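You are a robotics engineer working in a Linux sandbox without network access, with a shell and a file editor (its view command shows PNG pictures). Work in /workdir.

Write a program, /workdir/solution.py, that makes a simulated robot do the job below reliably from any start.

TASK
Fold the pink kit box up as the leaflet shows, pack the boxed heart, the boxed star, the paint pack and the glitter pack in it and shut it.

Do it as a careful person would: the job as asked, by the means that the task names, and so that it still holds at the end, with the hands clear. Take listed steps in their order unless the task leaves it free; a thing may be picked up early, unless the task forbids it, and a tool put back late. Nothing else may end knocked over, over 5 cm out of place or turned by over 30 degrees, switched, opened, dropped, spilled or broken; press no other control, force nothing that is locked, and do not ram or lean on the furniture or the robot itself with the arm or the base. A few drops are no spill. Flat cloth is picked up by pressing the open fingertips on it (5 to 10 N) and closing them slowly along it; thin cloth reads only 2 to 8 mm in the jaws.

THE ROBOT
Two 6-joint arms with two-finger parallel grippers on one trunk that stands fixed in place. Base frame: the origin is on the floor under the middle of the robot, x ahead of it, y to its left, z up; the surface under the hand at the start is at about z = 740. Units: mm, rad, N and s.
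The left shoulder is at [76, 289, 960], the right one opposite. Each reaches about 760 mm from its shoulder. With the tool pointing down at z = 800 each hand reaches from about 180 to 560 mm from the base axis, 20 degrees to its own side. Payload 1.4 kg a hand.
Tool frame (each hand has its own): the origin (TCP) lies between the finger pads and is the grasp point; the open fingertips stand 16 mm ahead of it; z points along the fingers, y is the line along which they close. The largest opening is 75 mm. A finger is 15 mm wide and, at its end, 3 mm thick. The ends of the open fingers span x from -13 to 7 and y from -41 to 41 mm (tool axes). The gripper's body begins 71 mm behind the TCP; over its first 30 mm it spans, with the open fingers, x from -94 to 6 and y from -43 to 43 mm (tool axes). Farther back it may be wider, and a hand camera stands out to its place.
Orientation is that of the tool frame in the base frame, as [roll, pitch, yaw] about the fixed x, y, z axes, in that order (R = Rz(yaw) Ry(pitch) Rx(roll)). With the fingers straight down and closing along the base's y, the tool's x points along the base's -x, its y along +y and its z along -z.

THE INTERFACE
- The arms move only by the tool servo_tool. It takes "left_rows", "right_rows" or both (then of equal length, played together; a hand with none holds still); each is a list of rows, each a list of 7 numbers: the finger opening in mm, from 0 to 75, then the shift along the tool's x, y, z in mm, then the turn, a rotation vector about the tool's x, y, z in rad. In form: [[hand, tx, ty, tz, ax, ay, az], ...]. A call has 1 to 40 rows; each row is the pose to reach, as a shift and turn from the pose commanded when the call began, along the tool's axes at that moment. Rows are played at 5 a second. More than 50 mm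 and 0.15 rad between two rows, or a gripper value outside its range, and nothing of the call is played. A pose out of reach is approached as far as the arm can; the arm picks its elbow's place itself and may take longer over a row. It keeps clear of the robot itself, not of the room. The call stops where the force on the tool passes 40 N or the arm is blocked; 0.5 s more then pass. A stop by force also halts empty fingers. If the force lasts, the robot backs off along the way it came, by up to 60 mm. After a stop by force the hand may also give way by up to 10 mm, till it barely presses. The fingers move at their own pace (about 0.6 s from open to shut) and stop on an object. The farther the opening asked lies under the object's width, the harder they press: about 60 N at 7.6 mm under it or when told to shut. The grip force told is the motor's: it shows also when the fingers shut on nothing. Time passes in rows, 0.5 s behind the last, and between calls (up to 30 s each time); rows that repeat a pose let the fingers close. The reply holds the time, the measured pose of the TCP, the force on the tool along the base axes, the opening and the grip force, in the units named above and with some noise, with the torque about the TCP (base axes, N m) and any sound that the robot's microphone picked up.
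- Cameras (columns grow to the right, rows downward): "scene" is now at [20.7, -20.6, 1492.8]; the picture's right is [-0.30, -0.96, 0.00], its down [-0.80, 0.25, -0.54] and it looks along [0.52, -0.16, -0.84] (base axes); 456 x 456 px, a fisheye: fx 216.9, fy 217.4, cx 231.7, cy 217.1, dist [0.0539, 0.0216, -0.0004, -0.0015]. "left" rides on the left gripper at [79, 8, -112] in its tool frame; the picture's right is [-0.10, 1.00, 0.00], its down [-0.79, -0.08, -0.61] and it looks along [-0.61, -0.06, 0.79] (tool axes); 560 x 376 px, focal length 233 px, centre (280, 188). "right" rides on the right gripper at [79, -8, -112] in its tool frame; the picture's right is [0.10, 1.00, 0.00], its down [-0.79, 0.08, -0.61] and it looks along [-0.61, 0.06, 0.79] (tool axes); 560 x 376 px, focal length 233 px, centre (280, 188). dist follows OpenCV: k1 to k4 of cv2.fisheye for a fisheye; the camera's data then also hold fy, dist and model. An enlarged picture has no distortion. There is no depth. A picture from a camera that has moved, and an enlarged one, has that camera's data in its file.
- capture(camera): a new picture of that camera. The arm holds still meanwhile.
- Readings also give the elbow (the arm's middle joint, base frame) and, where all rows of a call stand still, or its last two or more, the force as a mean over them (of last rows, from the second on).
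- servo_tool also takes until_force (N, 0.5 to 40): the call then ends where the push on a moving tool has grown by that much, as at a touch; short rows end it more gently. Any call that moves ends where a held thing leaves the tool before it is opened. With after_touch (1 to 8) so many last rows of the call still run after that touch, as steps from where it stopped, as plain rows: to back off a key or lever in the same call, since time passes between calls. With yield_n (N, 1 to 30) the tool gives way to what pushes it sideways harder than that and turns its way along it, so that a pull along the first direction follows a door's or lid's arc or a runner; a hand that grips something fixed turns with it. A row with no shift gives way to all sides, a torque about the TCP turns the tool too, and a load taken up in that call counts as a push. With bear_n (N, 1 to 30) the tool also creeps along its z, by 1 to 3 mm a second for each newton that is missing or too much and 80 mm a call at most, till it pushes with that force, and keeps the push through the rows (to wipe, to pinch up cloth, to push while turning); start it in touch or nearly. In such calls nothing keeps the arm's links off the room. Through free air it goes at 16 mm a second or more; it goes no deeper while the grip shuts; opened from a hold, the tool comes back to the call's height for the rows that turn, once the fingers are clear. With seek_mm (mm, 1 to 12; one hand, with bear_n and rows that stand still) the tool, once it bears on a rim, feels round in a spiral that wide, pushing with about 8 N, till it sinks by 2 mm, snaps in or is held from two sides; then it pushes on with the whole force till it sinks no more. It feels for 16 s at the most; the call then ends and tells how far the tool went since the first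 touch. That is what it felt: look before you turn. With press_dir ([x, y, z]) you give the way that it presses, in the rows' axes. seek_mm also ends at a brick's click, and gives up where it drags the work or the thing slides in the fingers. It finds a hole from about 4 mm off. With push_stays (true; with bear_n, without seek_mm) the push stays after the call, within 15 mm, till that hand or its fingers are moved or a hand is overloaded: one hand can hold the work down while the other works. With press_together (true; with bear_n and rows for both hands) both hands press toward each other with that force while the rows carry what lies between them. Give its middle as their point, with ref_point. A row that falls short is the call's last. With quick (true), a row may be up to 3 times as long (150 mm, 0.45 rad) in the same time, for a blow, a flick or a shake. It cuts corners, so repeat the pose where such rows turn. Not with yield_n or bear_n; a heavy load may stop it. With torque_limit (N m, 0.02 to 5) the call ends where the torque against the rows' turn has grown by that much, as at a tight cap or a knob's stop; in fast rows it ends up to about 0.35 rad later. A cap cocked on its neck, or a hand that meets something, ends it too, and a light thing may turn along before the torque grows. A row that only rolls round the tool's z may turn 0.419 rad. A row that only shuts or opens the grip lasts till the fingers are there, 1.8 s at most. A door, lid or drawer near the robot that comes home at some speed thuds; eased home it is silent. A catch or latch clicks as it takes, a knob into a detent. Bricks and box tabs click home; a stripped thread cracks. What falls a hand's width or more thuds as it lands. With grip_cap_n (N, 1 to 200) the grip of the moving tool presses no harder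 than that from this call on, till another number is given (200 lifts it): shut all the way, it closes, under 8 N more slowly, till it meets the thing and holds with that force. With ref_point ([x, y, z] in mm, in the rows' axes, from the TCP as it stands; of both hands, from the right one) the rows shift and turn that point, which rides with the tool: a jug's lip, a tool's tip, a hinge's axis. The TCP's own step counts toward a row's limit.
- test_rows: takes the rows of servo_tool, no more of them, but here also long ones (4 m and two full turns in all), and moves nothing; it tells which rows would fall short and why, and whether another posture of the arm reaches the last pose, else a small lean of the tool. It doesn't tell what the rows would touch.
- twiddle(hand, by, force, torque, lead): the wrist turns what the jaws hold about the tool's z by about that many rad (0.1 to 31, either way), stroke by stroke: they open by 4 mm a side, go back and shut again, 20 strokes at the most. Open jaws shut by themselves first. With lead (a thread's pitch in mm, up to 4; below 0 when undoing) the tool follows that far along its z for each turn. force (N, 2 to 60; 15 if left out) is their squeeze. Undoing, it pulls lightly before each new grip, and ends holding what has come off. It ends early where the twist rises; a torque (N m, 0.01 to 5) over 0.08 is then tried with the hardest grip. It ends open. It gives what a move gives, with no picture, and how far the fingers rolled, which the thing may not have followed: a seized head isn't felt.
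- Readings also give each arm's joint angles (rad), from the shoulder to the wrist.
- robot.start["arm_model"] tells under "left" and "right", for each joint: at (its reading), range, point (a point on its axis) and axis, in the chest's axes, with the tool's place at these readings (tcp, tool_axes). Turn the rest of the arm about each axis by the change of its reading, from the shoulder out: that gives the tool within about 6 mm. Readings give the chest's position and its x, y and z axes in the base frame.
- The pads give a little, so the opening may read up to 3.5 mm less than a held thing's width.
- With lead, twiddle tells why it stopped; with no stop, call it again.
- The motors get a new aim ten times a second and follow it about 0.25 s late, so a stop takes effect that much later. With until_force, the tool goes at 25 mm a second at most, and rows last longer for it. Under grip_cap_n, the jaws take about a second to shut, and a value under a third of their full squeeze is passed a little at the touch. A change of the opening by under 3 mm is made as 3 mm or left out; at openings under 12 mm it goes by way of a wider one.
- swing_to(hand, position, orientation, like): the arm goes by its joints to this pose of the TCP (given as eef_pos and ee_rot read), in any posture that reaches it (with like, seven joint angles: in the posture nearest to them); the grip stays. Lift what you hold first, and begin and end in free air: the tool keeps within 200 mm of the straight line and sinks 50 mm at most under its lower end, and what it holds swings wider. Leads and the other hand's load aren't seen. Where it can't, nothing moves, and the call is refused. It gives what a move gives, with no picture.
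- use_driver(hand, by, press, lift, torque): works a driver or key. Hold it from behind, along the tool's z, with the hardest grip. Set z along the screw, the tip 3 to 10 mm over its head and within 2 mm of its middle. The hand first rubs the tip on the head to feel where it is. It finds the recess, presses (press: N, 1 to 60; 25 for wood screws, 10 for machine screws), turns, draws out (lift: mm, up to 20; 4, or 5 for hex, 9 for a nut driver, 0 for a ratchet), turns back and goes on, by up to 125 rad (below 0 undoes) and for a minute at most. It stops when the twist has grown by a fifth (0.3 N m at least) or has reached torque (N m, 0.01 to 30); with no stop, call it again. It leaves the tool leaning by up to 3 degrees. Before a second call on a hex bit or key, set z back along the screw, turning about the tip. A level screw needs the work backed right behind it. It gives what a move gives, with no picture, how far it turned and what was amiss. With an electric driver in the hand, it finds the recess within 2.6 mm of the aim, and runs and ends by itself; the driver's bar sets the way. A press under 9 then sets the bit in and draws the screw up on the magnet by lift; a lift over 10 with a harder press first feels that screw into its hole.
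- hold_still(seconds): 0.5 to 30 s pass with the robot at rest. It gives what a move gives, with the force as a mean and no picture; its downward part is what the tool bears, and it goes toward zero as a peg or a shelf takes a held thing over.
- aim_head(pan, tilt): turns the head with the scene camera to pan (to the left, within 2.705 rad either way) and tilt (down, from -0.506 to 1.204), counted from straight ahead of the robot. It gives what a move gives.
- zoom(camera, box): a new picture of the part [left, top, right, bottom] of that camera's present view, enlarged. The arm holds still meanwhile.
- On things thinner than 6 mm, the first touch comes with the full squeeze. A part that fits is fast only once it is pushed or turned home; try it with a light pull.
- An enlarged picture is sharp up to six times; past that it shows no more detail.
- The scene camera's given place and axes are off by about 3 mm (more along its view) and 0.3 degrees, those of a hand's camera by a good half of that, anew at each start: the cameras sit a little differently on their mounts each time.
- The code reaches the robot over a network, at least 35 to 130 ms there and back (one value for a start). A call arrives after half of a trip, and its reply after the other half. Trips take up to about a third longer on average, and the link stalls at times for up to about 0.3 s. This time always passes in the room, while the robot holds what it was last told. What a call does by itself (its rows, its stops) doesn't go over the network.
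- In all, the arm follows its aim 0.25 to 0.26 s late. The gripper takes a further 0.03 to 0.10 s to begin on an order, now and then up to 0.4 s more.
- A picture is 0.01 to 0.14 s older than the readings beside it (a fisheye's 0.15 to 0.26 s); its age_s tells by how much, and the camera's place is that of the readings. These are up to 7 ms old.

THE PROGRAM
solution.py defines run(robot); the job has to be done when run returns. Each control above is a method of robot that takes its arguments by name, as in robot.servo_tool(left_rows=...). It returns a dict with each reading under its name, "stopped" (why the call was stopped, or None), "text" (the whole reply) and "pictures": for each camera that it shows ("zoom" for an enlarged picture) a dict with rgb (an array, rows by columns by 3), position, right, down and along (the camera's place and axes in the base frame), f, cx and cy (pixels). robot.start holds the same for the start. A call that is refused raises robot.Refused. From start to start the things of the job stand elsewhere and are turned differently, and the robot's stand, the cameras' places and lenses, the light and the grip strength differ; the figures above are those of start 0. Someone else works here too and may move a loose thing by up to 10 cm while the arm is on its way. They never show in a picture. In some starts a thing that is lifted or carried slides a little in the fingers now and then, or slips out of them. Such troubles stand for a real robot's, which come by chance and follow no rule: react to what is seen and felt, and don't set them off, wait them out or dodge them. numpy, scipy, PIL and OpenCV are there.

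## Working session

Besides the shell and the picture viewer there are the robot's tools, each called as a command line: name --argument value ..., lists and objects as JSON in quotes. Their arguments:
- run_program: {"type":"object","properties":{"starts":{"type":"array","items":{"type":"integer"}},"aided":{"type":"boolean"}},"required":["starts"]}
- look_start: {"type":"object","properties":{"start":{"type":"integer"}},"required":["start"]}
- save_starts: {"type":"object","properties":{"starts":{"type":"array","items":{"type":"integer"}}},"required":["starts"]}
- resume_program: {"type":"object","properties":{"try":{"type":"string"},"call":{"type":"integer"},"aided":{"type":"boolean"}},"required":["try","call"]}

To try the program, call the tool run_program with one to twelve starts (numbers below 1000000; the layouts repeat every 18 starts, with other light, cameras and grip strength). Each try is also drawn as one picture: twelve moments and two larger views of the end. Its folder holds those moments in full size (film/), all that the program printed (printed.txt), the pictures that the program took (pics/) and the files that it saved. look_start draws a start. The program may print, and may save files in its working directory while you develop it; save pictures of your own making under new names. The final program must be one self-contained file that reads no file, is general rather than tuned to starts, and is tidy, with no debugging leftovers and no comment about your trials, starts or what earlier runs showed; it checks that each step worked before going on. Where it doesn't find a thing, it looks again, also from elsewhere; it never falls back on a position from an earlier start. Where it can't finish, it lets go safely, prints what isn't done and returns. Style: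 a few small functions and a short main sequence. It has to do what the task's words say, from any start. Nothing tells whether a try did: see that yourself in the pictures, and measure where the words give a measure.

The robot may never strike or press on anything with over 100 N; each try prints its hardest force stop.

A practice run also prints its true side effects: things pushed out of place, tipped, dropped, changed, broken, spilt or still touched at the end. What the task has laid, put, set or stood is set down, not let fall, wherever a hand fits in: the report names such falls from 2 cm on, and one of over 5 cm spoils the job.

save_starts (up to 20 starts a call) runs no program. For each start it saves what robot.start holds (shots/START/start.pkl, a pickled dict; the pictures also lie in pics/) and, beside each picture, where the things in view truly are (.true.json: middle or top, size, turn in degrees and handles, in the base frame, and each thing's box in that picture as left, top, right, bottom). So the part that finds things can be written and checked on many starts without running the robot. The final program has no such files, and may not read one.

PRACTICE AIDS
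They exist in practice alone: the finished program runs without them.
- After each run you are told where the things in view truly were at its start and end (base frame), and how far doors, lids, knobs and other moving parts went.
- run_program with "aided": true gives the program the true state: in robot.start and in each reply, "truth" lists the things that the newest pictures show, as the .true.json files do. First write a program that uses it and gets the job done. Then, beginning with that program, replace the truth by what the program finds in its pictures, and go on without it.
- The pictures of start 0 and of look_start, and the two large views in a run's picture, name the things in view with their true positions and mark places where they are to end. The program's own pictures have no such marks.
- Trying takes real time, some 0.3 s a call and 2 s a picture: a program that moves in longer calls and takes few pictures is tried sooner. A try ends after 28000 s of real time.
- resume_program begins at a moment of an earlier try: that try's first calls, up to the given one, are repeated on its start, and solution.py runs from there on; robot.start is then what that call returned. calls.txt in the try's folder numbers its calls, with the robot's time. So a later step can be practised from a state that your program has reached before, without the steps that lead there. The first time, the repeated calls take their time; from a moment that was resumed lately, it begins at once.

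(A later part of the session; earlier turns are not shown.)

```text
start 15: the program ran to its end; ended at 1560 s after 689 calls; force stops 0; side effects: none; picture: runs/052_start15/film.png
truly, at the start (base frame, mm): pink kit box middle [451.0, 178.0, 741.0], turned -69.0 degrees; boxed heart middle [317.0, 328.0, 748.0], turned 168.0 degrees; pink kit box inside top [453.0, 179.0, 743.0], turned -69.0 degrees; boxed star middle [529.0, 428.0, 748.0], turned 49.0 degrees; paint pack middle [322.0, -116.0, 748.0], turned -161.0 degrees; glitter pack middle [491.0, -28.0, 748.0], turned 86.0 degrees; pink kit box left front ear middle [331.0, 248.0, 741.0], turned to -0.0 degrees (shut 90.0, open 0.0); pink kit box right front ear middle [410.0, 45.0, 741.0], turned to -0.0 degrees (shut 90.0, open 0.0); pink kit box inner wall middle [325.0, 129.0, 741.0], turned to 0.0 degrees (shut 90.0, open 0.0); pink kit box left side middle [412.0, 280.0, 741.0], turned to 0.0 degrees (shut 90.0, open 0.0); pink kit box wall top middle [349.0, 138.0, 741.0], turned to -0.0 degrees (shut 90.0, open 0.0); pink kit box front wall middle [373.0, 147.0, 741.0], turned to -0.0 degrees (shut 90.0, open 0.0); pink kit box left back ear middle [490.0, 310.0, 741.0], turned to 0.0 degrees (shut 90.0, open 0.0); pink kit box right side middle [491.0, 76.0, 741.0], turned to 0.0 degrees (shut 90.0, open 0.0); pink kit box back wall middle [530.0, 209.0, 741.0], turned to -0.0 degrees (shut 90.0, open 0.0); pink kit box left lid wing middle [570.0, 330.0, 741.0], turned to 0.0 degrees (shut 90.0, open 0.0)
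truly, at the end (base frame, mm): pink kit box middle [365.0, 183.0, 741.0], turned -180.0 degrees; boxed heart middle [410.0, 152.0, 751.0], turned -179.0 degrees; pink kit box inside top [365.0, 181.0, 743.0], turned -180.0 degrees; boxed star middle [340.0, 157.0, 751.0], turned 178.0 degrees; paint pack middle [402.0, 198.0, 751.0], turned -178.0 degrees; glitter pack middle [330.0, 200.0, 751.0], turned 2.0 degrees; pink kit box wall top middle [365.0, 242.0, 787.0], turned to 86.8 degrees (shut 90.0, open 0.0); pink kit box front wall middle [365.0, 245.0, 764.0], turned to 89.3 degrees (shut 90.0, open 0.0); pink kit box inner wall middle [365.0, 238.0, 765.0], turned to 92.3 degrees (shut 90.0, open 0.0); pink kit box right side middle [278.0, 183.0, 764.0], turned to 89.0 degrees (shut 90.0, open 0.0); end wall middle [338.0, -530.0, 762.0], turned -87.0 degrees; end wall middle [408.0, -530.0, 762.0], turned -93.0 degrees; pink kit box right back ear middle [304.0, 123.0, 764.0], turned to 85.4 degrees (shut 90.0, open 0.0); pink kit box left side middle [452.0, 183.0, 764.0], turned to 89.4 degrees (shut 90.0, open 0.0); long wall middle [488.0, -515.0, 762.0], turned -92.0 degrees; pink kit box left back ear middle [427.0, 123.0, 764.0], turned to 85.3 degrees (shut 90.0, open 0.0)
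truly, parts that move: pink kit box left front ear turns from 90 (shut) to 0 (open) degrees: -0 at the start, -11.8 to 144.1 on the way, 89.6 at the end; pink kit box right front ear turns from 90 (shut) to 0 (open) degrees: -0 at the start, -0.2 to 144.3 on the way, 89.6 at the end; pink kit box inner wall turns from 90 (shut) to 0 (open) degrees: 0 at the start, 0 to 108.1 on the way, 92.3 at the end; pink kit box left side turns from 90 (shut) to 0 (open) degrees: 0 at the start, 0 to 140.1 on the way, 89.4 at the end; pink kit box wall top turns from 90 (shut) to 0 (open) degrees: -0 at the start, -0.3 to 93.5 on the way, 86.8 at the end; pink kit box front wall turns from 90 (shut) to 0 (open) degrees: -0 at the start, -4.3 to 90.7 on the way, 89.3 at the end; pink kit box left back ear turns from 90 (shut) to 0 (open) degrees: 0 at the start, -11.8 to 144.7 on the way, 85.3 at the end; pink kit box right side turns from 90 (shut) to 0 (open) degrees: 0 at the start, 0 to 134.2 on the way, 89 at the end
Trouble while moving the glitter pack aside: the item is not in the fingers.
ERROR Failed('shutting the lid did not work')

start 35: the program ran to its end; ended at 1715 s after 711 calls; force stops 6, the hardest at 43 N; side effects: none; picture: runs/052_start35/film.png
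truly, at the start (base frame, mm): pink kit box middle [426.0, 76.0, 741.0], turned -97.0 degrees; boxed heart middle [515.0, 393.0, 748.0], turned -154.0 degrees; pink kit box inside top [428.0, 76.0, 743.0], turned -97.0 degrees; boxed star middle [603.0, 285.0, 748.0], turned 173.0 degrees; paint pack middle [332.0, -235.0, 748.0], turned 28.0 degrees; glitter pack middle [459.0, -212.0, 748.0], turned 72.0 degrees; pink kit box right front ear middle [327.0, -23.0, 741.0], turned to -0.0 degrees (shut 90.0, open 0.0); pink kit box left front ear middle [352.0, 194.0, 741.0], turned to -0.0 degrees (shut 90.0, open 0.0); pink kit box right side middle [414.0, -33.0, 741.0], turned to 0.0 degrees (shut 90.0, open 0.0); pink kit box left side middle [439.0, 184.0, 741.0], turned to 0.0 degrees (shut 90.0, open 0.0); pink kit box right back ear middle [497.0, -42.0, 741.0], turned to 0.0 degrees (shut 90.0, open 0.0); pink kit box front wall middle [342.0, 85.0, 741.0], turned to -0.0 degrees (shut 90.0, open 0.0); pink kit box wall top middle [317.0, 88.0, 741.0], turned to -0.0 degrees (shut 90.0, open 0.0); pink kit box left back ear middle [522.0, 175.0, 741.0], turned to 0.0 degrees (shut 90.0, open 0.0); pink kit box inner wall middle [291.0, 91.0, 741.0], turned to 0.0 degrees (shut 90.0, open 0.0); pink kit box back wall middle [510.0, 66.0, 741.0], turned to -0.0 degrees (shut 90.0, open 0.0)
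truly, at the end (base frame, mm): pink kit box middle [373.0, 103.0, 741.0], turned -178.0 degrees; boxed heart middle [416.0, 98.0, 751.0], turned 180.0 degrees; pink kit box inside top [373.0, 101.0, 743.0], turned -178.0 degrees; boxed star middle [342.0, 102.0, 751.0], turned -2.0 degrees; paint pack middle [409.0, 137.0, 751.0], turned -1.0 degrees; glitter pack middle [335.0, 139.0, 751.0], turned -2.0 degrees; pink kit box wall top middle [370.0, 161.0, 787.0], turned to 89.5 degrees (shut 90.0, open 0.0); pink kit box front wall middle [370.0, 165.0, 764.0], turned to 89.3 degrees (shut 90.0, open 0.0); pink kit box inner wall middle [371.0, 157.0, 764.0], turned to 89.6 degrees (shut 90.0, open 0.0); pink kit box right side middle [286.0, 100.0, 764.0], turned to 89.1 degrees (shut 90.0, open 0.0); pink kit box lid flap middle [377.0, -16.0, 893.0], turned to -3.9 degrees (shut 90.0, open 0.0); end wall middle [338.0, -630.0, 762.0], turned -87.0 degrees; pink kit box left side middle [459.0, 106.0, 764.0], turned to 89.3 degrees (shut 90.0, open 0.0); end wall middle [408.0, -630.0, 762.0], turned -93.0 degrees; pink kit box right lid wing middle [294.0, 8.0, 824.0], turned to 90.5 degrees (shut 90.0, open 0.0); pink kit box right back ear middle [313.0, 39.0, 764.0], turned to 82.8 degrees (shut 90.0, open 0.0)
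truly, parts that move: pink kit box right front ear turns from 90 (shut) to 0 (open) degrees: -0 at the start, -2.5 to 144.6 on the way, 89.6 at the end; pink kit box left front ear turns from 90 (shut) to 0 (open) degrees: -0 at the start, -14.2 to 143.5 on the way, 89.6 at the end; pink kit box right side turns from 90 (shut) to 0 (open) degrees: 0 at the start, 0 to 135.6 on the way, 89.1 at the end; pink kit box left side turns from 90 (shut) to 0 (open) degrees: 0 at the start, 0 to 141.2 on the way, 89.3 at the end; pink kit box right back ear turns from 90 (shut) to 0 (open) degrees: 0 at the start, -2.5 to 144.2 on the way, 82.8 at the end; pink kit box front wall turns from 90 (shut) to 0 (open) degrees: -0 at the start, -3 to 90.8 on the way, 89.3 at the end; pink kit box wall top turns from 90 (shut) to 0 (open) degrees: -0 at the start, -0.3 to 97.4 on the way, 89.5 at the end; pink kit box left back ear turns from 90 (shut) to 0 (open) degrees: 0 at the start, -14.2 to 144.5 on the way, 85.1 at the end

start 45: the program ran to its end; ended at 1176 s after 502 calls; force stops 1, the hardest at 40 N; side effects: none; picture: runs/052_start45/film.png
truly, at the start (base frame, mm): pink kit box middle [346.0, -91.0, 741.0], turned -84.0 degrees; boxed heart middle [474.0, 109.0, 748.0], turned -154.0 degrees; pink kit box inside top [348.0, -91.0, 743.0], turned -84.0 degrees; boxed star middle [569.0, 127.0, 748.0], turned -19.0 degrees; paint pack middle [273.0, -337.0, 748.0], turned -90.0 degrees; glitter pack middle [379.0, -300.0, 748.0], turned 113.0 degrees; pink kit box right side middle [357.0, -200.0, 741.0], turned to 0.0 degrees (shut 90.0, open 0.0); pink kit box right front ear middle [270.0, -208.0, 741.0], turned to -0.0 degrees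 (shut 90.0, open 0.0); pink kit box right back ear middle [440.0, -192.0, 741.0], turned to 0.0 degrees (shut 90.0, open 0.0); pink kit box front wall middle [262.0, -100.0, 741.0], turned to -0.0 degrees (shut 90.0, open 0.0); pink kit box wall top middle [236.0, -102.0, 741.0], turned to -0.0 degrees (shut 90.0, open 0.0); pink kit box inner wall middle [211.0, -105.0, 741.0], turned to -0.0 degrees (shut 90.0, open 0.0); pink kit box back wall middle [430.0, -83.0, 741.0], turned to -0.0 degrees (shut 90.0, open 0.0); pink kit box right lid wing middle [521.0, -173.0, 741.0], turned to 0.0 degrees (shut 90.0, open 0.0); pink kit box lid middle [509.0, -75.0, 741.0], turned to -0.0 degrees (shut 90.0, open 0.0); pink kit box left side middle [335.0, 17.0, 741.0], turned to 0.0 degrees (shut 90.0, open 0.0)
truly, at the end (base frame, mm): pink kit box middle [377.0, -1.0, 741.0], turned -178.0 degrees; boxed star middle [344.0, -26.0, 751.0], turned -177.0 degrees; pink kit box wall top middle [375.0, 57.0, 787.0], turned to 88.1 degrees (shut 90.0, open 0.0); pink kit box front wall middle [375.0, 61.0, 764.0], turned to 89.3 degrees (shut 90.0, open 0.0); pink kit box back wall middle [379.0, -64.0, 764.0], turned to 87.1 degrees (shut 90.0, open 0.0); pink kit box inner wall middle [375.0, 54.0, 765.0], turned to 91.0 degrees (shut 90.0, open 0.0); pink kit box lid flap middle [376.0, 49.0, 769.0], turned to 87.1 degrees (shut 90.0, open 0.0); pink kit box right lid wing middle [297.0, -8.0, 771.0], turned to 94.5 degrees (shut 90.0, open 0.0); pink kit box lid middle [378.0, -8.0, 787.0], turned to 92.3 degrees (shut 90.0, open 0.0); pink kit box right side middle [291.0, -4.0, 764.0], turned to 90.4 degrees (shut 90.0, open 0.0); pink kit box left lid wing middle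 [458.0, -3.0, 771.0], turned to 94.9 degrees (shut 90.0, open 0.0); end wall middle [288.0, -730.0, 762.0], turned -87.0 degrees
truly, parts that move: pink kit box right side turns from 90 (shut) to 0 (open) degrees: 0 at the start, 0 to 136.4 on the way, 90.4 at the end; pink kit box right front ear turns from 90 (shut) to 0 (open) degrees: -0 at the start, -4.1 to 144.1 on the way, 89.6 at the end; pink kit box right back ear turns from 90 (shut) to 0 (open) degrees: 0 at the start, -4 to 144.5 on the way, 89.4 at the end; pink kit box front wall turns from 90 (shut) to 0 (open) degrees: -0 at the start, -1.5 to 90.8 on the way, 89.3 at the end; pink kit box wall top turns from 90 (shut) to 0 (open) degrees: -0 at the start, -0.3 to 92.7 on the way, 88.1 at the end; pink kit box inner wall turns from 90 (shut) to 0 (open) degrees: -0 at the start, -0 to 109.5 on the way, 91 at the end; pink kit box back wall turns from 90 (shut) to 0 (open) degrees: -0 at the start, -3 to 90.6 on the way, 87.1 at the end; pink kit box right lid wing turns from 90 (shut) to 0 (open) degrees: 0 at the start, 0 to 159 on the way, 94.5 at the end

start 40: the program ran to its end; ended at 1181 s after 509 calls; force stops 0; side effects: none; picture: runs/052_start40/film.png
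truly, at the start (base frame, mm): pink kit box middle [358.0, -7.0, 741.0], turned -111.0 degrees; boxed heart middle [407.0, 271.0, 748.0], turned 132.0 degrees; pink kit box inside top [359.0, -7.0, 743.0], turned -111.0 degrees; boxed star middle [493.0, 189.0, 748.0], turned 17.0 degrees; paint pack middle [323.0, -271.0, 748.0], turned -113.0 degrees; glitter pack middle [476.0, -257.0, 748.0], turned 99.0 degrees; pink kit box right side middle [318.0, -108.0, 741.0], turned to 0.0 degrees (shut 90.0, open 0.0); pink kit box right back ear middle [396.0, -139.0, 741.0], turned to 0.0 degrees (shut 90.0, open 0.0); pink kit box right front ear middle [237.0, -77.0, 741.0], turned to -0.0 degrees (shut 90.0, open 0.0); pink kit box back wall middle [436.0, -37.0, 741.0], turned to -0.0 degrees (shut 90.0, open 0.0); pink kit box front wall middle [279.0, 24.0, 741.0], turned to -0.0 degrees (shut 90.0, open 0.0); pink kit box right lid wing middle [477.0, -159.0, 741.0], turned to 0.0 degrees (shut 90.0, open 0.0); pink kit box wall top middle [255.0, 33.0, 741.0], turned to -0.0 degrees (shut 90.0, open 0.0); pink kit box inner wall middle [231.0, 42.0, 741.0], turned to -0.0 degrees (shut 90.0, open 0.0); pink kit box lid middle [510.0, -66.0, 741.0], turned to -0.0 degrees (shut 90.0, open 0.0); pink kit box left side middle [397.0, 95.0, 741.0], turned to 0.0 degrees (shut 90.0, open 0.0)
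truly, at the end (base frame, mm): pink kit box middle [366.0, -9.0, 741.0], turned 180.0 degrees; pink kit box inside top [366.0, -11.0, 743.0], turned 180.0 degrees; boxed star middle [331.0, -34.0, 751.0], turned -179.0 degrees; pink kit box back wall middle [366.0, -72.0, 764.0], turned to 87.2 degrees (shut 90.0, open 0.0); pink kit box wall top middle [366.0, 50.0, 787.0], turned to 89.3 degrees (shut 90.0, open 0.0); pink kit box front wall middle [366.0, 53.0, 764.0], turned to 89.3 degrees (shut 90.0, open 0.0); pink kit box inner wall middle [366.0, 46.0, 764.0], turned to 89.8 degrees (shut 90.0, open 0.0); pink kit box lid flap middle [366.0, 41.0, 768.0], turned to 86.3 degrees (shut 90.0, open 0.0); pink kit box lid middle [366.0, -16.0, 786.0], turned to 93.2 degrees (shut 90.0, open 0.0); pink kit box right lid wing middle [286.0, -13.0, 770.0], turned to 96.0 degrees (shut 90.0, open 0.0); end wall middle [288.0, -680.0, 762.0], turned -87.0 degrees; pink kit box right side middle [279.0, -8.0, 764.0], turned to 89.4 degrees (shut 90.0, open 0.0); end wall middle [358.0, -680.0, 762.0], turned -93.0 degrees; long wall middle [438.0, -665.0, 762.0], turned -92.0 degrees; pink kit box left lid wing middle [447.0, -14.0, 770.0], turned to 95.4 degrees (shut 90.0, open 0.0); pink kit box left side middle [453.0, -9.0, 764.0], turned to 89.2 degrees (shut 90.0, open 0.0)
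truly, parts that move: pink kit box right side turns from 90 (shut) to 0 (open) degrees: 0 at the start, 0 to 135.4 on the way, 89.4 at the end; pink kit box right back ear turns from 90 (shut) to 0 (open) degrees: 0 at the start, -2.1 to 143.8 on the way, 89.3 at the end; pink kit box right front ear turns from 90 (shut) to 0 (open) degrees: -0 at the start, -2.2 to 144.2 on the way, 89.6 at the end; pink kit box back wall turns from 90 (shut) to 0 (open) degrees: -0 at the start, -2.1 to 90.6 on the way, 87.2 at the end; pink kit box front wall turns from 90 (shut) to 0 (open) degrees: -0 at the start, -0.4 to 90.7 on the way, 89.3 at the end; pink kit box right lid wing turns from 90 (shut) to 0 (open) degrees: 0 at the start, 0 to 162.5 on the way, 96 at the end; pink kit box wall top turns from 90 (shut) to 0 (open) degrees: -0 at the start, -0.3 to 97.6 on the way, 89.3 at the end; pink kit box inner wall turns from 90 (shut) to 0 (open) degrees: -0 at the start, -0 to 107.8 on the way, 89.8 at the end
Trouble while moving the paint pack aside: the item is not in the fingers.

start 41: the program ran to its end; ended at 1211 s after 510 calls; force stops 1, the hardest at 40 N; side effects: none; picture: runs/052_start41/film.png
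truly, at the start (base frame, mm): pink kit box middle [397.0, 1.0, 741.0], turned -113.0 degrees; boxed heart middle [320.0, 213.0, 748.0], turned -135.0 degrees; pink kit box inside top [398.0, 1.0, 743.0], turned -113.0 degrees; boxed star middle [518.0, 233.0, 748.0], turned 160.0 degrees; paint pack middle [404.0, -342.0, 748.0], turned -115.0 degrees; glitter pack middle [447.0, -269.0, 748.0], turned -167.0 degrees; pink kit box right side middle [353.0, -99.0, 741.0], turned to 0.0 degrees (shut 90.0, open 0.0); pink kit box right back ear middle [430.0, -132.0, 741.0], turned to 0.0 degrees (shut 90.0, open 0.0); pink kit box right front ear middle [274.0, -64.0, 741.0], turned to -0.0 degrees (shut 90.0, open 0.0); pink kit box right lid wing middle [509.0, -155.0, 741.0], turned to 0.0 degrees (shut 90.0, open 0.0); pink kit box back wall middle [474.0, -32.0, 741.0], turned to -0.0 degrees (shut 90.0, open 0.0); pink kit box front wall middle [319.0, 35.0, 741.0], turned to -0.0 degrees (shut 90.0, open 0.0); pink kit box lid middle [546.0, -64.0, 741.0], turned to -0.0 degrees (shut 90.0, open 0.0); pink kit box wall top middle [295.0, 45.0, 741.0], turned to -0.0 degrees (shut 90.0, open 0.0); pink kit box inner wall middle [272.0, 55.0, 741.0], turned to 0.0 degrees (shut 90.0, open 0.0); pink kit box lid flap middle [615.0, -93.0, 741.0], turned to 0.0 degrees (shut 90.0, open 0.0)
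truly, at the end (base frame, mm): pink kit box middle [358.0, 1.0, 741.0], turned 178.0 degrees; pink kit box inside top [358.0, -1.0, 743.0], turned 178.0 degrees; boxed star middle [323.0, -21.0, 751.0], turned 0.0 degrees; pink kit box wall top middle [360.0, 59.0, 787.0], turned to 89.3 degrees (shut 90.0, open 0.0); pink kit box front wall middle [360.0, 63.0, 764.0], turned to 89.3 degrees (shut 90.0, open 0.0); pink kit box back wall middle [356.0, -62.0, 764.0], turned to 87.2 degrees (shut 90.0, open 0.0); pink kit box inner wall middle [360.0, 56.0, 764.0], turned to 89.8 degrees (shut 90.0, open 0.0); pink kit box lid flap middle [360.0, 51.0, 769.0], turned to 86.8 degrees (shut 90.0, open 0.0); end wall middle [288.0, -680.0, 762.0], turned -87.0 degrees; pink kit box lid middle [358.0, -6.0, 787.0], turned to 92.6 degrees (shut 90.0, open 0.0); pink kit box right side middle [271.0, 4.0, 764.0], turned to 89.7 degrees (shut 90.0, open 0.0); end wall middle [358.0, -680.0, 762.0], turned -93.0 degrees; pink kit box right lid wing middle [277.0, -1.0, 770.0], turned to 94.9 degrees (shut 90.0, open 0.0); long wall middle [438.0, -665.0, 762.0], turned -92.0 degrees; pink kit box left lid wing middle [438.0, -6.0, 770.0], turned to 95.2 degrees (shut 90.0, open 0.0); pink kit box left side middle [445.0, -2.0, 764.0], turned to 89.1 degrees (shut 90.0, open 0.0)
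truly, parts that move: pink kit box right side turns from 90 (shut) to 0 (open) degrees: 0 at the start, 0 to 132.8 on the way, 89.7 at the end; pink kit box right back ear turns from 90 (shut) to 0 (open) degrees: 0 at the start, 0 to 144.2 on the way, 89.4 at the end; pink kit box right front ear turns from 90 (shut) to 0 (open) degrees: -0 at the start, -0 to 144.5 on the way, 89.6 at the end; pink kit box right lid wing turns from 90 (shut) to 0 (open) degrees: 0 at the start, 0 to 159.9 on the way, 94.9 at the end; pink kit box back wall turns from 90 (shut) to 0 (open) degrees: -0 at the start, -3.7 to 90.6 on the way, 87.2 at the end; pink kit box front wall turns from 90 (shut) to 0 (open) degrees: -0 at the start, -1.5 to 90.9 on the way, 89.3 at the end; pink kit box lid turns from 90 (shut) to 0 (open) degrees: -0 at the start, -0.1 to 92.6 on the way, 92.6 at the end; pink kit box wall top turns from 90 (shut) to 0 (open) degrees: -0 at the start, -0.3 to 97.5 on the way, 89.3 at the end

start 43: the program ran to its end; ended at 1311 s after 567 calls; force stops 0; side effects: none; picture: runs/052_start43/film.png
truly, at the start (base frame, mm): pink kit box middle [349.0, 5.0, 741.0], turned -72.0 degrees; boxed heart middle [342.0, 224.0, 748.0], turned 146.0 degrees; pink kit box inside top [351.0, 5.0, 743.0], turned -72.0 degrees; boxed star middle [548.0, 237.0, 748.0], turned -160.0 degrees; paint pack middle [495.0, -176.0, 748.0], turned -37.0 degrees; glitter pack middle [409.0, -179.0, 748.0], turned -180.0 degrees; pink kit box left back ear middle [396.0, 134.0, 741.0], turned to 0.0 degrees (shut 90.0, open 0.0); end wall middle [358.0, -630.0, 762.0], turned -93.0 degrees; pink kit box left side middle [316.0, 109.0, 741.0],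 turned to 0.0 degrees (shut 90.0, open 0.0); end wall middle [288.0, -630.0, 762.0], turned -87.0 degrees; long wall middle [438.0, -615.0, 762.0], turned -92.0 degrees; pink kit box left lid wing middle [477.0, 149.0, 741.0], turned to 0.0 degrees (shut 90.0, open 0.0); pink kit box left front ear middle [233.0, 82.0, 741.0], turned to -0.0 degrees (shut 90.0, open 0.0); pink kit box back wall middle [429.0, 30.0, 741.0], turned to -0.0 degrees (shut 90.0, open 0.0); long wall middle [508.0, -615.0, 762.0], turned -88.0 degrees; pink kit box lid middle [505.0, 54.0, 741.0], turned to -0.0 degrees (shut 90.0, open 0.0)
truly, at the end (base frame, mm): pink kit box middle [358.0, -4.0, 741.0], turned 179.0 degrees; boxed star middle [322.0, -31.0, 751.0], turned 0.0 degrees; end wall middle [288.0, -630.0, 762.0], turned -87.0 degrees; pink kit box wall top middle [359.0, 54.0, 787.0], turned to 89.4 degrees (shut 90.0, open 0.0); end wall middle [358.0, -630.0, 762.0], turned -93.0 degrees; pink kit box back wall middle [357.0, -67.0, 764.0], turned to 87.1 degrees (shut 90.0, open 0.0); pink kit box front wall middle [359.0, 57.0, 764.0], turned to 89.3 degrees (shut 90.0, open 0.0); pink kit box inner wall middle [359.0, 50.0, 764.0], turned to 89.7 degrees (shut 90.0, open 0.0); pink kit box lid flap middle [359.0, 46.0, 770.0], turned to 87.2 degrees (shut 90.0, open 0.0); long wall middle [438.0, -615.0, 762.0], turned -92.0 degrees; pink kit box lid middle [358.0, -12.0, 787.0], turned to 92.2 degrees (shut 90.0, open 0.0); pink kit box right lid wing middle [278.0, -7.0, 771.0], turned to 97.8 degrees (shut 90.0, open 0.0); pink kit box right side middle [271.0, -2.0, 764.0], turned to 89.7 degrees (shut 90.0, open 0.0); long wall middle [508.0, -615.0, 762.0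], turned -88.0 degrees; pink kit box left lid wing middle [439.0, -11.0, 771.0], turned to 92.7 degrees (shut 90.0, open 0.0); pink kit box left side middle [445.0, -6.0, 764.0], turned to 89.1 degrees (shut 90.0, open 0.0)
truly, parts that move: pink kit box left back ear turns from 90 (shut) to 0 (open) degrees: 0 at the start, -7.4 to 144.3 on the way, 89.3 at the end; pink kit box left side turns from 90 (shut) to 0 (open) degrees: 0 at the start, 0 to 138 on the way, 89.1 at the end; pink kit box left lid wing turns from 90 (shut) to 0 (open) degrees: 0 at the start, 0 to 156.1 on the way, 92.7 at the end; pink kit box left front ear turns from 90 (shut) to 0 (open) degrees: -0 at the start, -7.5 to 144.4 on the way, 89.6 at the end; pink kit box back wall turns from 90 (shut) to 0 (open) degrees: -0 at the start, -2.5 to 90.6 on the way, 87.1 at the end; pink kit box lid turns from 90 (shut) to 0 (open) degrees: -0 at the start, -0.3 to 92.2 on the way, 92.2 at the end; pink kit box right front ear turns from 90 (shut) to 0 (open) degrees: -0 at the start, -0.4 to 144.5 on the way, 89.6 at the end; pink kit box right side turns from 90 (shut) to 0 (open) degrees: 0 at the start, 0 to 134.2 on the way, 89.7 at the end
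Trouble while locking the front wall: the ears are in the inner wall's way.

start 44: the program ran to its end; ended at 1161 s after 494 calls; force stops 0; side effects: none; picture: runs/052_start44/film.png
truly, at the start (base frame, mm): pink kit box middle [373.0, 9.0, 741.0], turned -87.0 degrees; boxed heart middle [361.0, 209.0, 748.0], turned 75.0 degrees; pink kit box inside top [375.0, 9.0, 743.0], turned -87.0 degrees; boxed star middle [572.0, 210.0, 748.0], turned -112.0 degrees; paint pack middle [297.0, -260.0, 748.0], turned 64.0 degrees; glitter pack middle [399.0, -236.0, 748.0], turned -81.0 degrees; pink kit box left side middle [368.0, 118.0, 741.0], turned to 0.0 degrees (shut 90.0, open 0.0); pink kit box right side middle [379.0, -100.0, 741.0], turned to 0.0 degrees (shut 90.0, open 0.0); pink kit box right front ear middle [292.0, -105.0, 741.0], turned to -0.0 degrees (shut 90.0, open 0.0); pink kit box left back ear middle [451.0, 122.0, 741.0], turned to 0.0 degrees (shut 90.0, open 0.0); pink kit box left front ear middle [281.0, 113.0, 741.0], turned to -0.0 degrees (shut 90.0, open 0.0); pink kit box right back ear middle [463.0, -96.0, 741.0], turned to 0.0 degrees (shut 90.0, open 0.0); pink kit box left lid wing middle [534.0, 116.0, 741.0], turned to 0.0 degrees (shut 90.0, open 0.0); pink kit box front wall middle [289.0, 4.0, 741.0], turned to -0.0 degrees (shut 90.0, open 0.0); pink kit box wall top middle [263.0, 3.0, 741.0], turned to -0.0 degrees (shut 90.0, open 0.0); pink kit box back wall middle [458.0, 13.0, 741.0], turned to -0.0 degrees (shut 90.0, open 0.0)
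truly, at the end (base frame, mm): pink kit box middle [384.0, 3.0, 741.0], turned 180.0 degrees; boxed star middle [349.0, -22.0, 751.0], turned 0.0 degrees; pink kit box wall top middle [385.0, 61.0, 787.0], turned to 89.1 degrees (shut 90.0, open 0.0); pink kit box back wall middle [384.0, -60.0, 764.0], turned to 87.2 degrees (shut 90.0, open 0.0); pink kit box front wall middle [385.0, 65.0, 764.0], turned to 89.3 degrees (shut 90.0, open 0.0); pink kit box inner wall middle [385.0, 58.0, 764.0], turned to 90.0 degrees (shut 90.0, open 0.0); pink kit box lid flap middle [385.0, 53.0, 769.0], turned to 87.0 degrees (shut 90.0, open 0.0); end wall middle [288.0, -680.0, 762.0], turned -87.0 degrees; pink kit box right lid wing middle [304.0, -1.0, 770.0], turned to 96.3 degrees (shut 90.0, open 0.0); pink kit box lid middle [384.0, -4.0, 787.0], turned to 92.5 degrees (shut 90.0, open 0.0); end wall middle [358.0, -680.0, 762.0], turned -93.0 degrees; pink kit box right side middle [298.0, 3.0, 764.0], turned to 89.6 degrees (shut 90.0, open 0.0); long wall middle [438.0, -665.0, 762.0], turned -92.0 degrees; pink kit box left lid wing middle [465.0, -2.0, 770.0], turned to 95.7 degrees (shut 90.0, open 0.0)
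truly, parts that move: pink kit box left side turns from 90 (shut) to 0 (open) degrees: 0 at the start, 0 to 136 on the way, 89.1 at the end; pink kit box right side turns from 90 (shut) to 0 (open) degrees: 0 at the start, 0 to 135 on the way, 89.6 at the end; pink kit box right front ear turns from 90 (shut) to 0 (open) degrees: -0 at the start, -1.4 to 144 on the way, 89.6 at the end; pink kit box left back ear turns from 90 (shut) to 0 (open) degrees: 0 at the start, -3.3 to 144.7 on the way, 89.3 at the end; pink kit box left front ear turns from 90 (shut) to 0 (open) degrees: -0 at the start, -3.3 to 144.7 on the way, 89.6 at the end; pink kit box right back ear turns from 90 (shut) to 0 (open) degrees: 0 at the start, -1.4 to 143.8 on the way, 89.4 at the end; pink kit box left lid wing turns from 90 (shut) to 0 (open) degrees: 0 at the start, 0 to 161.1 on the way, 95.7 at the end; pink kit box front wall turns from 90 (shut) to 0 (open) degrees: -0 at the start, -1.1 to 90.8 on the way, 89.3 at the end

start 46: the program ran to its end; ended at 1297 s after 557 calls; force stops 1, the hardest at 40 N; side effects: none; picture: runs/052_start46/film.png
truly, at the start (base frame, mm): pink kit box middle [293.0, 33.0, 741.0], turned -98.0 degrees; boxed heart middle [428.0, 360.0, 748.0], turned -68.0 degrees; pink kit box inside top [295.0, 32.0, 743.0], turned -98.0 degrees; boxed star middle [472.0, 227.0, 748.0], turned 19.0 degrees; paint pack middle [313.0, -188.0, 748.0], turned 40.0 degrees; glitter pack middle [545.0, -152.0, 748.0], turned 94.0 degrees; pink kit box right side middle [279.0, -76.0, 741.0], turned to 0.0 degrees (shut 90.0, open 0.0); pink kit box right front ear middle [193.0, -64.0, 741.0], turned to -0.0 degrees (shut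 90.0, open 0.0); pink kit box right back ear middle [362.0, -86.0, 741.0], turned to 0.0 degrees (shut 90.0, open 0.0); pink kit box front wall middle [210.0, 44.0, 741.0], turned to -0.0 degrees (shut 90.0, open 0.0); pink kit box back wall middle [377.0, 22.0, 741.0], turned to -0.0 degrees (shut 90.0, open 0.0); pink kit box wall top middle [184.0, 47.0, 741.0], turned to -0.0 degrees (shut 90.0, open 0.0); pink kit box inner wall middle [159.0, 50.0, 741.0], turned to -0.0 degrees (shut 90.0, open 0.0); pink kit box right lid wing middle [445.0, -87.0, 741.0], turned to 0.0 degrees (shut 90.0, open 0.0); pink kit box lid middle [455.0, 11.0, 741.0], turned to -0.0 degrees (shut 90.0, open 0.0); pink kit box left side middle [308.0, 141.0, 741.0], turned to 0.0 degrees (shut 90.0, open 0.0)
truly, at the end (base frame, mm): pink kit box middle [374.0, -9.0, 741.0], turned 180.0 degrees; boxed star middle [343.0, -38.0, 751.0], turned 1.0 degrees; end wall middle [308.0, -630.0, 762.0], turned -93.0 degrees; end wall middle [238.0, -630.0, 762.0], turned -87.0 degrees; pink kit box right back ear middle [313.0, -67.0, 764.0], turned to 89.3 degrees (shut 90.0, open 0.0); long wall middle [388.0, -615.0, 762.0], turned -92.0 degrees; pink kit box wall top middle [375.0, 49.0, 787.0], turned to 89.1 degrees (shut 90.0, open 0.0); pink kit box back wall middle [374.0, -72.0, 764.0], turned to 87.1 degrees (shut 90.0, open 0.0); pink kit box front wall middle [375.0, 53.0, 764.0], turned to 89.3 degrees (shut 90.0, open 0.0); pink kit box inner wall middle [375.0, 45.0, 764.0], turned to 90.0 degrees (shut 90.0, open 0.0); pink kit box lid flap middle [375.0, 41.0, 769.0], turned to 87.1 degrees (shut 90.0, open 0.0); long wall middle [458.0, -615.0, 762.0], turned -88.0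 degrees; pink kit box left back ear middle [435.0, -68.0, 764.0], turned to 89.3 degrees (shut 90.0, open 0.0); pink kit box lid middle [374.0, -16.0, 787.0], turned to 92.3 degrees (shut 90.0, open 0.0); pink kit box right lid wing middle [295.0, -13.0, 771.0], turned to 97.6 degrees (shut 90.0, open 0.0); pink kit box right side middle [288.0, -9.0, 764.0], turned to 89.3 degrees (shut 90.0, open 0.0)
truly, parts that move: pink kit box right side turns from 90 (shut) to 0 (open) degrees: 0 at the start, 0 to 131.4 on the way, 89.3 at the end; pink kit box right front ear turns from 90 (shut) to 0 (open) degrees: -0 at the start, -0.1 to 144.1 on the way, 89.6 at the end; pink kit box right back ear turns from 90 (shut) to 0 (open) degrees: 0 at the start, 0 to 144 on the way, 89.3 at the end; pink kit box front wall turns from 90 (shut) to 0 (open) degrees: -0 at the start, -1.4 to 93.8 on the way, 89.3 at the end; pink kit box back wall turns from 90 (shut) to 0 (open) degrees: -0 at the start, -2.6 to 90.6 on the way, 87.1 at the end; pink kit box wall top turns from 90 (shut) to 0 (open) degrees: -0 at the start, -0.3 to 97.3 on the way, 89.1 at the end; pink kit box inner wall turns from 90 (shut) to 0 (open) degrees: -0 at the start, -0 to 110.5 on the way, 90 at the end; pink kit box right lid wing turns from 90 (shut) to 0 (open) degrees: 0 at the start, 0 to 164.5 on the way, 97.6 at the end
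Trouble while locking the front wall: the ears are in the inner wall's way.

start 50: the program ran to its end; ended at 1294 s after 535 calls; force stops 0; side effects: none; picture: runs/052_start50/film.png
truly, at the start (base frame, mm): pink kit box middle [401.0, 88.0, 741.0], turned 73.0 degrees; boxed heart middle [306.0, 333.0, 748.0], turned 177.0 degrees; pink kit box inside top [400.0, 88.0, 743.0], turned 73.0 degrees; boxed star middle [457.0, 259.0, 748.0], turned -15.0 degrees; paint pack middle [361.0, -163.0, 748.0], turned -4.0 degrees; glitter pack middle [506.0, -153.0, 748.0], turned 10.0 degrees; pink kit box left back ear middle [289.0, 8.0, 741.0], turned to 0.0 degrees (shut 90.0, open 0.0); pink kit box left side middle [369.0, -17.0, 741.0], turned to 0.0 degrees (shut 90.0, open 0.0); pink kit box left lid wing middle [214.0, 42.0, 741.0], turned to 0.0 degrees (shut 90.0, open 0.0); pink kit box right back ear middle [353.0, 216.0, 741.0], turned to 0.0 degrees (shut 90.0, open 0.0); pink kit box right lid wing middle [272.0, 230.0, 741.0], turned to 0.0 degrees (shut 90.0, open 0.0); pink kit box back wall middle [321.0, 112.0, 741.0], turned to -0.0 degrees (shut 90.0, open 0.0); pink kit box right side middle [433.0, 192.0, 741.0], turned to 0.0 degrees (shut 90.0, open 0.0); pink kit box lid middle [245.0, 136.0, 741.0], turned to -0.0 degrees (shut 90.0, open 0.0); pink kit box left front ear middle [452.0, -42.0, 741.0], turned to -0.0 degrees (shut 90.0, open 0.0); pink kit box lid flap middle [174.0, 157.0, 741.0], turned to 0.0 degrees (shut 90.0, open 0.0)
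truly, at the end (base frame, mm): pink kit box middle [380.0, -8.0, 741.0], turned -178.0 degrees; boxed star middle [347.0, -39.0, 751.0], turned -177.0 degrees; end wall middle [308.0, -580.0, 762.0], turned -93.0 degrees; end wall middle [238.0, -580.0, 762.0], turned -87.0 degrees; long wall middle [388.0, -565.0, 762.0], turned -92.0 degrees; long wall middle [458.0, -565.0, 762.0], turned -88.0 degrees; pink kit box back wall middle [382.0, -71.0, 764.0], turned to 87.2 degrees (shut 90.0, open 0.0); pink kit box wall top middle [378.0, 51.0, 787.0], turned to 89.6 degrees (shut 90.0, open 0.0); pink kit box front wall middle [378.0, 54.0, 764.0], turned to 89.3 degrees (shut 90.0, open 0.0); pink kit box inner wall middle [378.0, 47.0, 764.0], turned to 89.5 degrees (shut 90.0, open 0.0); pink kit box lid flap middle [378.0, 42.0, 769.0], turned to 87.0 degrees (shut 90.0, open 0.0); pink kit box right lid wing middle [300.0, -15.0, 771.0], turned to 96.5 degrees (shut 90.0, open 0.0); pink kit box lid middle [380.0, -15.0, 787.0], turned to 92.4 degrees (shut 90.0, open 0.0); pink kit box right side middle [293.0, -11.0, 764.0], turned to 89.4 degrees (shut 90.0, open 0.0); pink kit box left lid wing middle [460.0, -10.0, 771.0], turned to 96.1 degrees (shut 90.0, open 0.0)
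truly, parts that move: pink kit box left back ear turns from 90 (shut) to 0 (open) degrees: 0 at the start, -11.6 to 144.4 on the way, 89.3 at the end; pink kit box left side turns from 90 (shut) to 0 (open) degrees: 0 at the start, 0 to 140 on the way, 89.2 at the end; pink kit box left lid wing turns from 90 (shut) to 0 (open) degrees: 0 at the start, 0 to 161.8 on the way, 96.1 at the end; pink kit box right back ear turns from 90 (shut) to 0 (open) degrees: 0 at the start, -10.4 to 144.3 on the way, 89.3 at the end; pink kit box right lid wing turns from 90 (shut) to 0 (open) degrees: 0 at the start, 0 to 162.8 on the way, 96.5 at the end; pink kit box back wall turns from 90 (shut) to 0 (open) degrees: -0 at the start, -0.6 to 90.6 on the way, 87.2 at the end; pink kit box right side turns from 90 (shut) to 0 (open) degrees: 0 at the start, 0 to 139.4 on the way, 89.4 at the end; pink kit box lid turns from 90 (shut) to 0 (open) degrees: -0 at the start, -0.2 to 92.4 on the way, 92.4 at the end
Trouble while packing the glitter pack: the item is not in the fingers.
```

```bash
cd /workdir; cp -r src src_v7; for s in 15 35; do echo == $s; sed -n '/== cp packed/,$p' runs/052_start$s/dev.txt | cut -c1-190 | head -48; done
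```

```text
== 15
[491] == cp packed t=2556
[495]    press l aim [-82.7 -35.7  46. ] is [-88.3 -37.7  51.9] F [-2.6 -0.4 20.6] o 0.0
[497]     r aim [-50.  145.9 106.3] is [-47.5 145.6 107. ] F [-3.3  3.  -0.8] o 0.0
[498] a54: box [369   3 742] 172 t0 | LS=89 RS~90 LF=90 RF~90 LB=85 RB~86 FW=89 WT=88 IW=91 BW=46 LID=11 LW=98 RW~98 FL=50
[499]     r aim [-50.   24.6 117.2] is [-45.5  25.4 117.3] F [-1.7  2.1 -0.6] o 0.0
[500] a120: box [369   4 742] 172 t0 | LS=89 RS~90 LF=90 RF~90 LB=90 RB~86 FW=89 WT=88 IW=91 BW=91 LID=26 LW=98 RW~98 FL=50
[501]     r aim [-50.   -2.   87.4] is [-47.7  -5.1  90.3] F [-0.3  1.5  2.3] o 0.0
[502] a150: box [369   4 742] 172 t0 | LS=89 RS~90 LF=90 RF~90 LB=90 RB~86 FW=89 WT=88 IW=91 BW=90 LID=56 LW=98 RW~98 FL=50
[503]     r aim [-50.   -2.   87.4] is [-48.   -4.9  90. ] F [0.3 0.1 2.2] o 0.0
[504] free: box [369   5 741] 172 t0 | LS=89 RS~90 LF=90 RF~90 LB=90 RB~86 FW=89 WT=88 IW=91 BW=90 LID=55 LW=98 RW~98 FL=50
[508]     l aim [ 34.1 -36.3  89.9] is [ 29.8 -39.6  93. ] F [ 0.4 -1.1  2.3] o 45.4
[509] taken: box [369   4 741] 172 t0 | LS=89 RS~90 LF~90 RF=90 LB=90 RB~86 FW=89 WT=88 IW=91 BW~90 LID=61 LW=98 RW=98 FL=57
[511]     r aim [30. 65.  0.] is [27.8 65.4  4.9] F [ 1.5  1.4 26. ] o 0.0
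[512] backed: box [369   4 741] 172 t0 | LS~89 RS~90 LF~90 RF=90 LB=90 RB=90 FW=89 WT=88 IW=91 BW=90 LID=61 LW~98 RW=98 FL=57
[519]     l aim [ 20.7 -33.7  67.6] is [ 30.9 -30.9  77.3] F [-0.1 -4.1  4.8] o 29.9
[520] a159: box [369  -2 741] 172 t0 | LS~89 RS=90 LF~90 RF=90 LB~90 RB=89 FW=89 WT=88 IW=91 BW=87 LID=74 LW~98 RW=98 FL=83
[524]     l aim [ 22.7 -50.3  41.7] is [ 26.6 -31.3  73.4] F [ 2.1 -5.4 13.1] o 31.0
[525] a171: box [370  -2 741] 171 t0 | LS~89 RS=90 LF~90 RF=90 LB~90 RB=89 FW=89 WT=88 IW=91 BW=87 LID=74 LW~98 RW=98 FL=82
[528]     l aim [ 33.8 -53.7  34. ] is [ 22.9 -38.5  56.8] F [-1.7 -2.4 12.3] o 27.7
[529] a181: box [370  -3 741] 171 t0 | LS~89 RS=90 LF~90 RF=90 LB~90 RB=89 FW=89 WT=87 IW=92 BW=88 LID=88 LW~98 RW=98 FL=25
[535] look [368.5 -26.2 175.6] q0.44 err [ -1.5 -24.2   4.6] BW 128/52 LID 42/53
[536] look [369.  -30.2 171.7] q0.47 err [ -1.  -28.2   0.7] BW 145/52 LID 24/53
[536] carry left 13 [88.  0. 26.]
[538]   grip 2.2
[542] look [388.    1.  181.2] q0.33 err [  3.  -31.    2.2]
[546]    press l aim [-83.7 -36.8  46. ] is [-89.3 -36.1  52. ] F [-2.  -0.3 18.8] o 0.0
[548]     r aim [-50.  145.9 106.3] is [-49.3 141.1 110.6] F [-1.2  0.4 -0.5] o 0.0
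[549] a54: box [385  32 741] 179 t0 | LS=89 RS~90 LF=90 RF~90 LB=86 RB~79 FW=89 WT=87 IW=92 BW=14 LID=49 LW=98 RW~86 FL=55
[550]     r aim [-50.   24.6 117.2] is [-50.6  17.  128.6] F [1.4 1.9 3.1] o 0.0
[551] a120: box [385  32 741] 179 t0 | LS=89 RS~90 LF=90 RF~90 LB=88 RB~79 FW=89 WT=87 IW=92 BW=25 LID=86 LW=98 RW~86 FL=64
[552]     r aim [-50.   -2.   87.4] is [-51.8  -8.8 109.3] F [1.9 2.  6.7] o 0.0
[553] a150: box [385  32 741] 179 t0 | LS=89 RS~90 LF=90 RF~90 LB=90 RB~79 FW=89 WT=87 IW=92 BW=26 LID=86 LW=98 RW~86 FL=96
[554]     r aim [-50.   -2.   87.4] is [-51.   -9.8 109.6] F [1.5 1.7 5.5] o 0.0
[555] free: box [385  32 741] 179 t0 | LS=89 RS~90 LF=90 RF~90 LB=92 RB~79 FW=89 WT=87 IW=92 BW=25 LID=86 LW=98 RW~86 FL=96
[559]     l aim [ 29.9 -36.3  91.4] is [ 31.7 -38.7  92.4] F [-2.1  2.3  1.1] o 45.4
[560] taken: box [385  32 741] 179 t0 | LS~89 RS=89 LF~90 RF=90 LB=94 RB~79 FW=89 WT=87 IW=92 BW~25 LID=86 LW=98 RW=86 FL=96
[562]     r aim [30. 65.  0.] is [24.5 66.7  6.9] F [-1.4  1.  25.3] o 0.0
[563] backed: box [350  66 742] -179 t0 | LS=89 RS~89 LF~90 RF~90 LB=86 RB=86 FW~89 WT=87 IW=92 LW=93 RW=86 FL=56
[570]     l aim [ 33.4 -46.2  63.8] is [ 29.4 -32.4  73.3] F [ 1.3 -0.3  2.6] o 29.5
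[571] a159: box [350  66 742] -179 t0 | LS=89 RS~89 LF~90 RF~90 LB=86 RB=86 FW~89 WT=87 IW=92 LW=93 RW=86 FL=56
[575]     l aim [ 28.2 -43.8  58.2] is [ 29.7 -37.5  53.5] F [ 1.4 -1.8  0.2] o 32.4
[576] a171: box [350  66 742] -179 t0 | LS=89 RS~89 LF~90 RF~90 LB=86 RB=86 FW=89 WT=87 IW=92 LW=93 RW~86 FL=56
[579]     l aim [ 32.2 -54.2  51.4] is [ 26.3 -34.7  49.3] F [-0.6 -0.5  1.2] o 26.3
[580] a181: box [350  66 742] -179 t0 | LS=89 RS~89 LF~90 RF~90 LB=86 RB=86 FW=89 WT=87 IW=92 LW=93 RW~86 FL=56
[586] look [349.  -55.  196.7] q0.77 err [  -1.  -121.    15.7] BW 38/? LID 130/?
[587] look [356.  -41.5 186.3] q0.70 err [   6.  -107.5    5.3] BW -7/? LID 99/?
[587] carry left 13 [88. -0. 26.]
[589]   grip 2.2
== 35
[543] == cp packed t=2739
[547]    press l aim [-84.1 -38.1  46. ] is [-87.8 -37.   53.3] F [ 0.2 -0.7 19. ] o 0.0
[549]     r aim [-50.  145.9 106.3] is [-51.  146.2 106.7] F [-2.8  2.3 -0.7] o 0.0
[550] a54: box [365  -6 742] 180 t0 | LS=89 RS~90 LF=90 RF~90 LB=86 RB~86 FW=89 WT=90 IW=90 BW=45 LID=11 LW=98 RW~94 FL=32
[551]     r aim [-50.   24.6 117.2] is [-49.3  24.5 119.1] F [0.4 1.3 1.2] o 0.0
[552] a120: box [365  -6 742] 180 t0 | LS=89 RS~90 LF=90 RF~90 LB=90 RB~86 FW=89 WT=90 IW=90 BW=91 LID=26 LW=98 RW~94 FL=32
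[553]     r aim [-50.   -2.   87.4] is [-49.8  -4.7  92.7] F [0.7 0.3 1.7] o 0.0
[554] a150: box [365  -6 741] 180 t0 | LS=89 RS~90 LF=90 RF~90 LB=90 RB~86 FW=89 WT=90 IW=90 BW=90 LID=54 LW=98 RW~94 FL=32
[555]     r aim [-50.   -2.   87.4] is [-49.7  -4.2  92.3] F [0.9 1.1 2.5] o 0.0
[556] free: box [365  -6 741] 180 t0 | LS=89 RS~90 LF=90 RF~90 LB=90 RB~86 FW=89 WT=90 IW=90 BW=90 LID=54 LW=98 RW~94 FL=32
[560]     l aim [ 27.7 -28.3  90.4] is [ 29.6 -35.9  93.8] F [ 0.1 -0.5  2.5] o 45.0
[561] taken: box [367 -16 741] -179 t0 | LS=89 RS~90 LF~90 RF=90 LB=89 RB~86 FW=89 WT=90 IW=90 BW~90 LID=70 LW=98 RW=94 FL=26
[563]     r aim [30. 65.  0.] is [28.6 72.6  0.6] F [-1.8  1.3 24.3] o 0.0
[564] backed: box [367 -17 741] -179 t0 | LS~89 RS=90 LF~90 RF=90 LB~89 RB=89 FW=89 WT=90 IW=90 BW=87 LID=68 LW~98 RW=94 FL=25
[571]     l aim [ 17.9 -18.1  81.3] is [ 32.6 -49.5  73.9] F [  1.5 -11.9   5.7] o 30.9
[572] a159: box [367 -17 741] -179 t0 | LS~89 RS=90 LF~90 RF=90 LB~89 RB=89 FW=89 WT=90 IW=90 BW=86 LID=76 LW~98 RW=94 FL=33
[576]     l aim [ 16.  -25.4  69.7] is [ 28.9 -54.9  51.1] F [  2.6 -10.    2. ] o 32.0
[577] a171: box [368 -18 741] -180 t0 | LS~89 RS=90 LF~90 RF=90 LB~89 RB=89 FW=89 WT=90 IW=90 BW=87 LID=89 LW~98 RW=94 FL=13
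[580]     l aim [ 19.3 -26.1  60. ] is [ 28.3 -57.5  53.2] F [ 1.9 -9.6  2.8] o 27.8
[581] a181: box [369 -18 741] 180 t0 | LS~89 RS=90 LF~90 RF=90 LB~89 RB=89 FW=89 WT=90 IW=90 BW=87 LID=92 LW~98 RW=94 FL=-10
[587] look [367.5 -40.8 179.1] q0.38 err [0.5 1.2 1.1] BW 50/51 LID 50/56
[588] look [367.8 -40.8 179.1] q0.38 err [0.8 1.2 1.1] BW 50/51 LID 50/56
[588] carry left 13 [88.  0. 26.]
[590]   grip 2.3
[594] look [377. -64. 172.] q0.59 err [ -5. -61.  -4.]
[595] look [376.5 -64.  172. ] q0.59 err [ -5.5 -61.   -4. ]
[595] carry left 13 [88. -0. 26.]
[597]   grip 1.8
[601] look [389.5 -44.5 170.4] q0.63 err [ -8.5 -84.5  -5.6]
[602] look [390.  -44.5 170. ] q0.63 err [ -8.  -84.5  -6. ]
[602] carry left 13 [88. -0. 26.]
[604]   grip 0.5
[608] look [392.5 -16.  181.6] q0.65 err [  1.5 -85.    4.6]
[612]    press l aim [-83.8 -37.6  46. ] is [-88.6 -36.6  53.1] F [-0.6 -1.7 17.7] o 0.0
[614]     r aim [-50.  145.9 106.3] is [-50.1 141.9 110.4] F [-0.4  0.6 -1.1] o 0.0
[615] a54: box [391  69 741] 177 t0 | LS=89 RS~91 LF=90 RF~90 LB=86 RB~86 FW=89 WT=90 IW=90 BW=21 LID=41 LW=97 RW~82
[616]     r aim [-50.   24.6 117.2] is [-50.3  18.5 125.5] F [1.1 0.4 0.4] o 0.0
[617] a120: box [391  69 741] 177 t0 | LS=89 RS~91 LF=90 RF~90 LB=86 RB~86 FW=89 WT=90 IW=90 BW=30 LID=62 LW=97 RW~82
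[618]     r aim [-50.   -2.   87.4] is [-47.2   0.9  80.7] F [4.  1.3 1.5] o 0.0
[619] a150: box [391  69 741] 177 t0 | LS=89 RS~91 LF=90 RF~90 LB=86 RB~86 FW=89 WT=90 IW=90 BW=44 LID=61 LW=97 RW~82
[620]     r aim [-50.   -2.   87.4] is [-47.3   0.9  79.9] F [0.8 0.8 0.3] o 0.0
[621] free: box [391  69 741] 177 t0 | LS=89 RS~91 LF=90 RF~90 LB=86 RB~86 FW=89 WT=90 IW=90 BW=44 LID=61 LW=97 RW~82
[625]     l aim [ 32.6 -35.8  90.7] is [ 30.5 -40.3  91. ] F [-1.9  2.8  0. ] o 45.5
[626] taken: box [386  82 741] -176 t0 | LS~89 RS=91 LF~90 RF~90 LB=85 RB=87 FW~89 WT=90 IW=90 BW=35 LID=54 LW=97 RW=82 FL=-4
[628]     r aim [30. 65.  0.] is [26.8 65.6  0.5] F [-2.1 -0.6 19.8] o 0.0
[629] backed: box [386  82 741] -176 t0 | LS~89 RS=91 LF~90 RF~90 LB=85 RB=86 FW~89 WT=90 IW=90 BW=34 LID=54 LW=97 RW=82 FL=-4
[636]     l aim [ 32.5 -46.2  65.6] is [ 28.6 -31.6  75.7] F [-0.5  1.1  1.6] o 29.4
[637] a159: box [386  82 741] -176 t0 | LS~89 RS=91 LF~90 RF~90 LB=85 RB=86 FW~89 WT=90 IW=90 BW=33 LID=53 LW=97 RW=82 FL=-4
```

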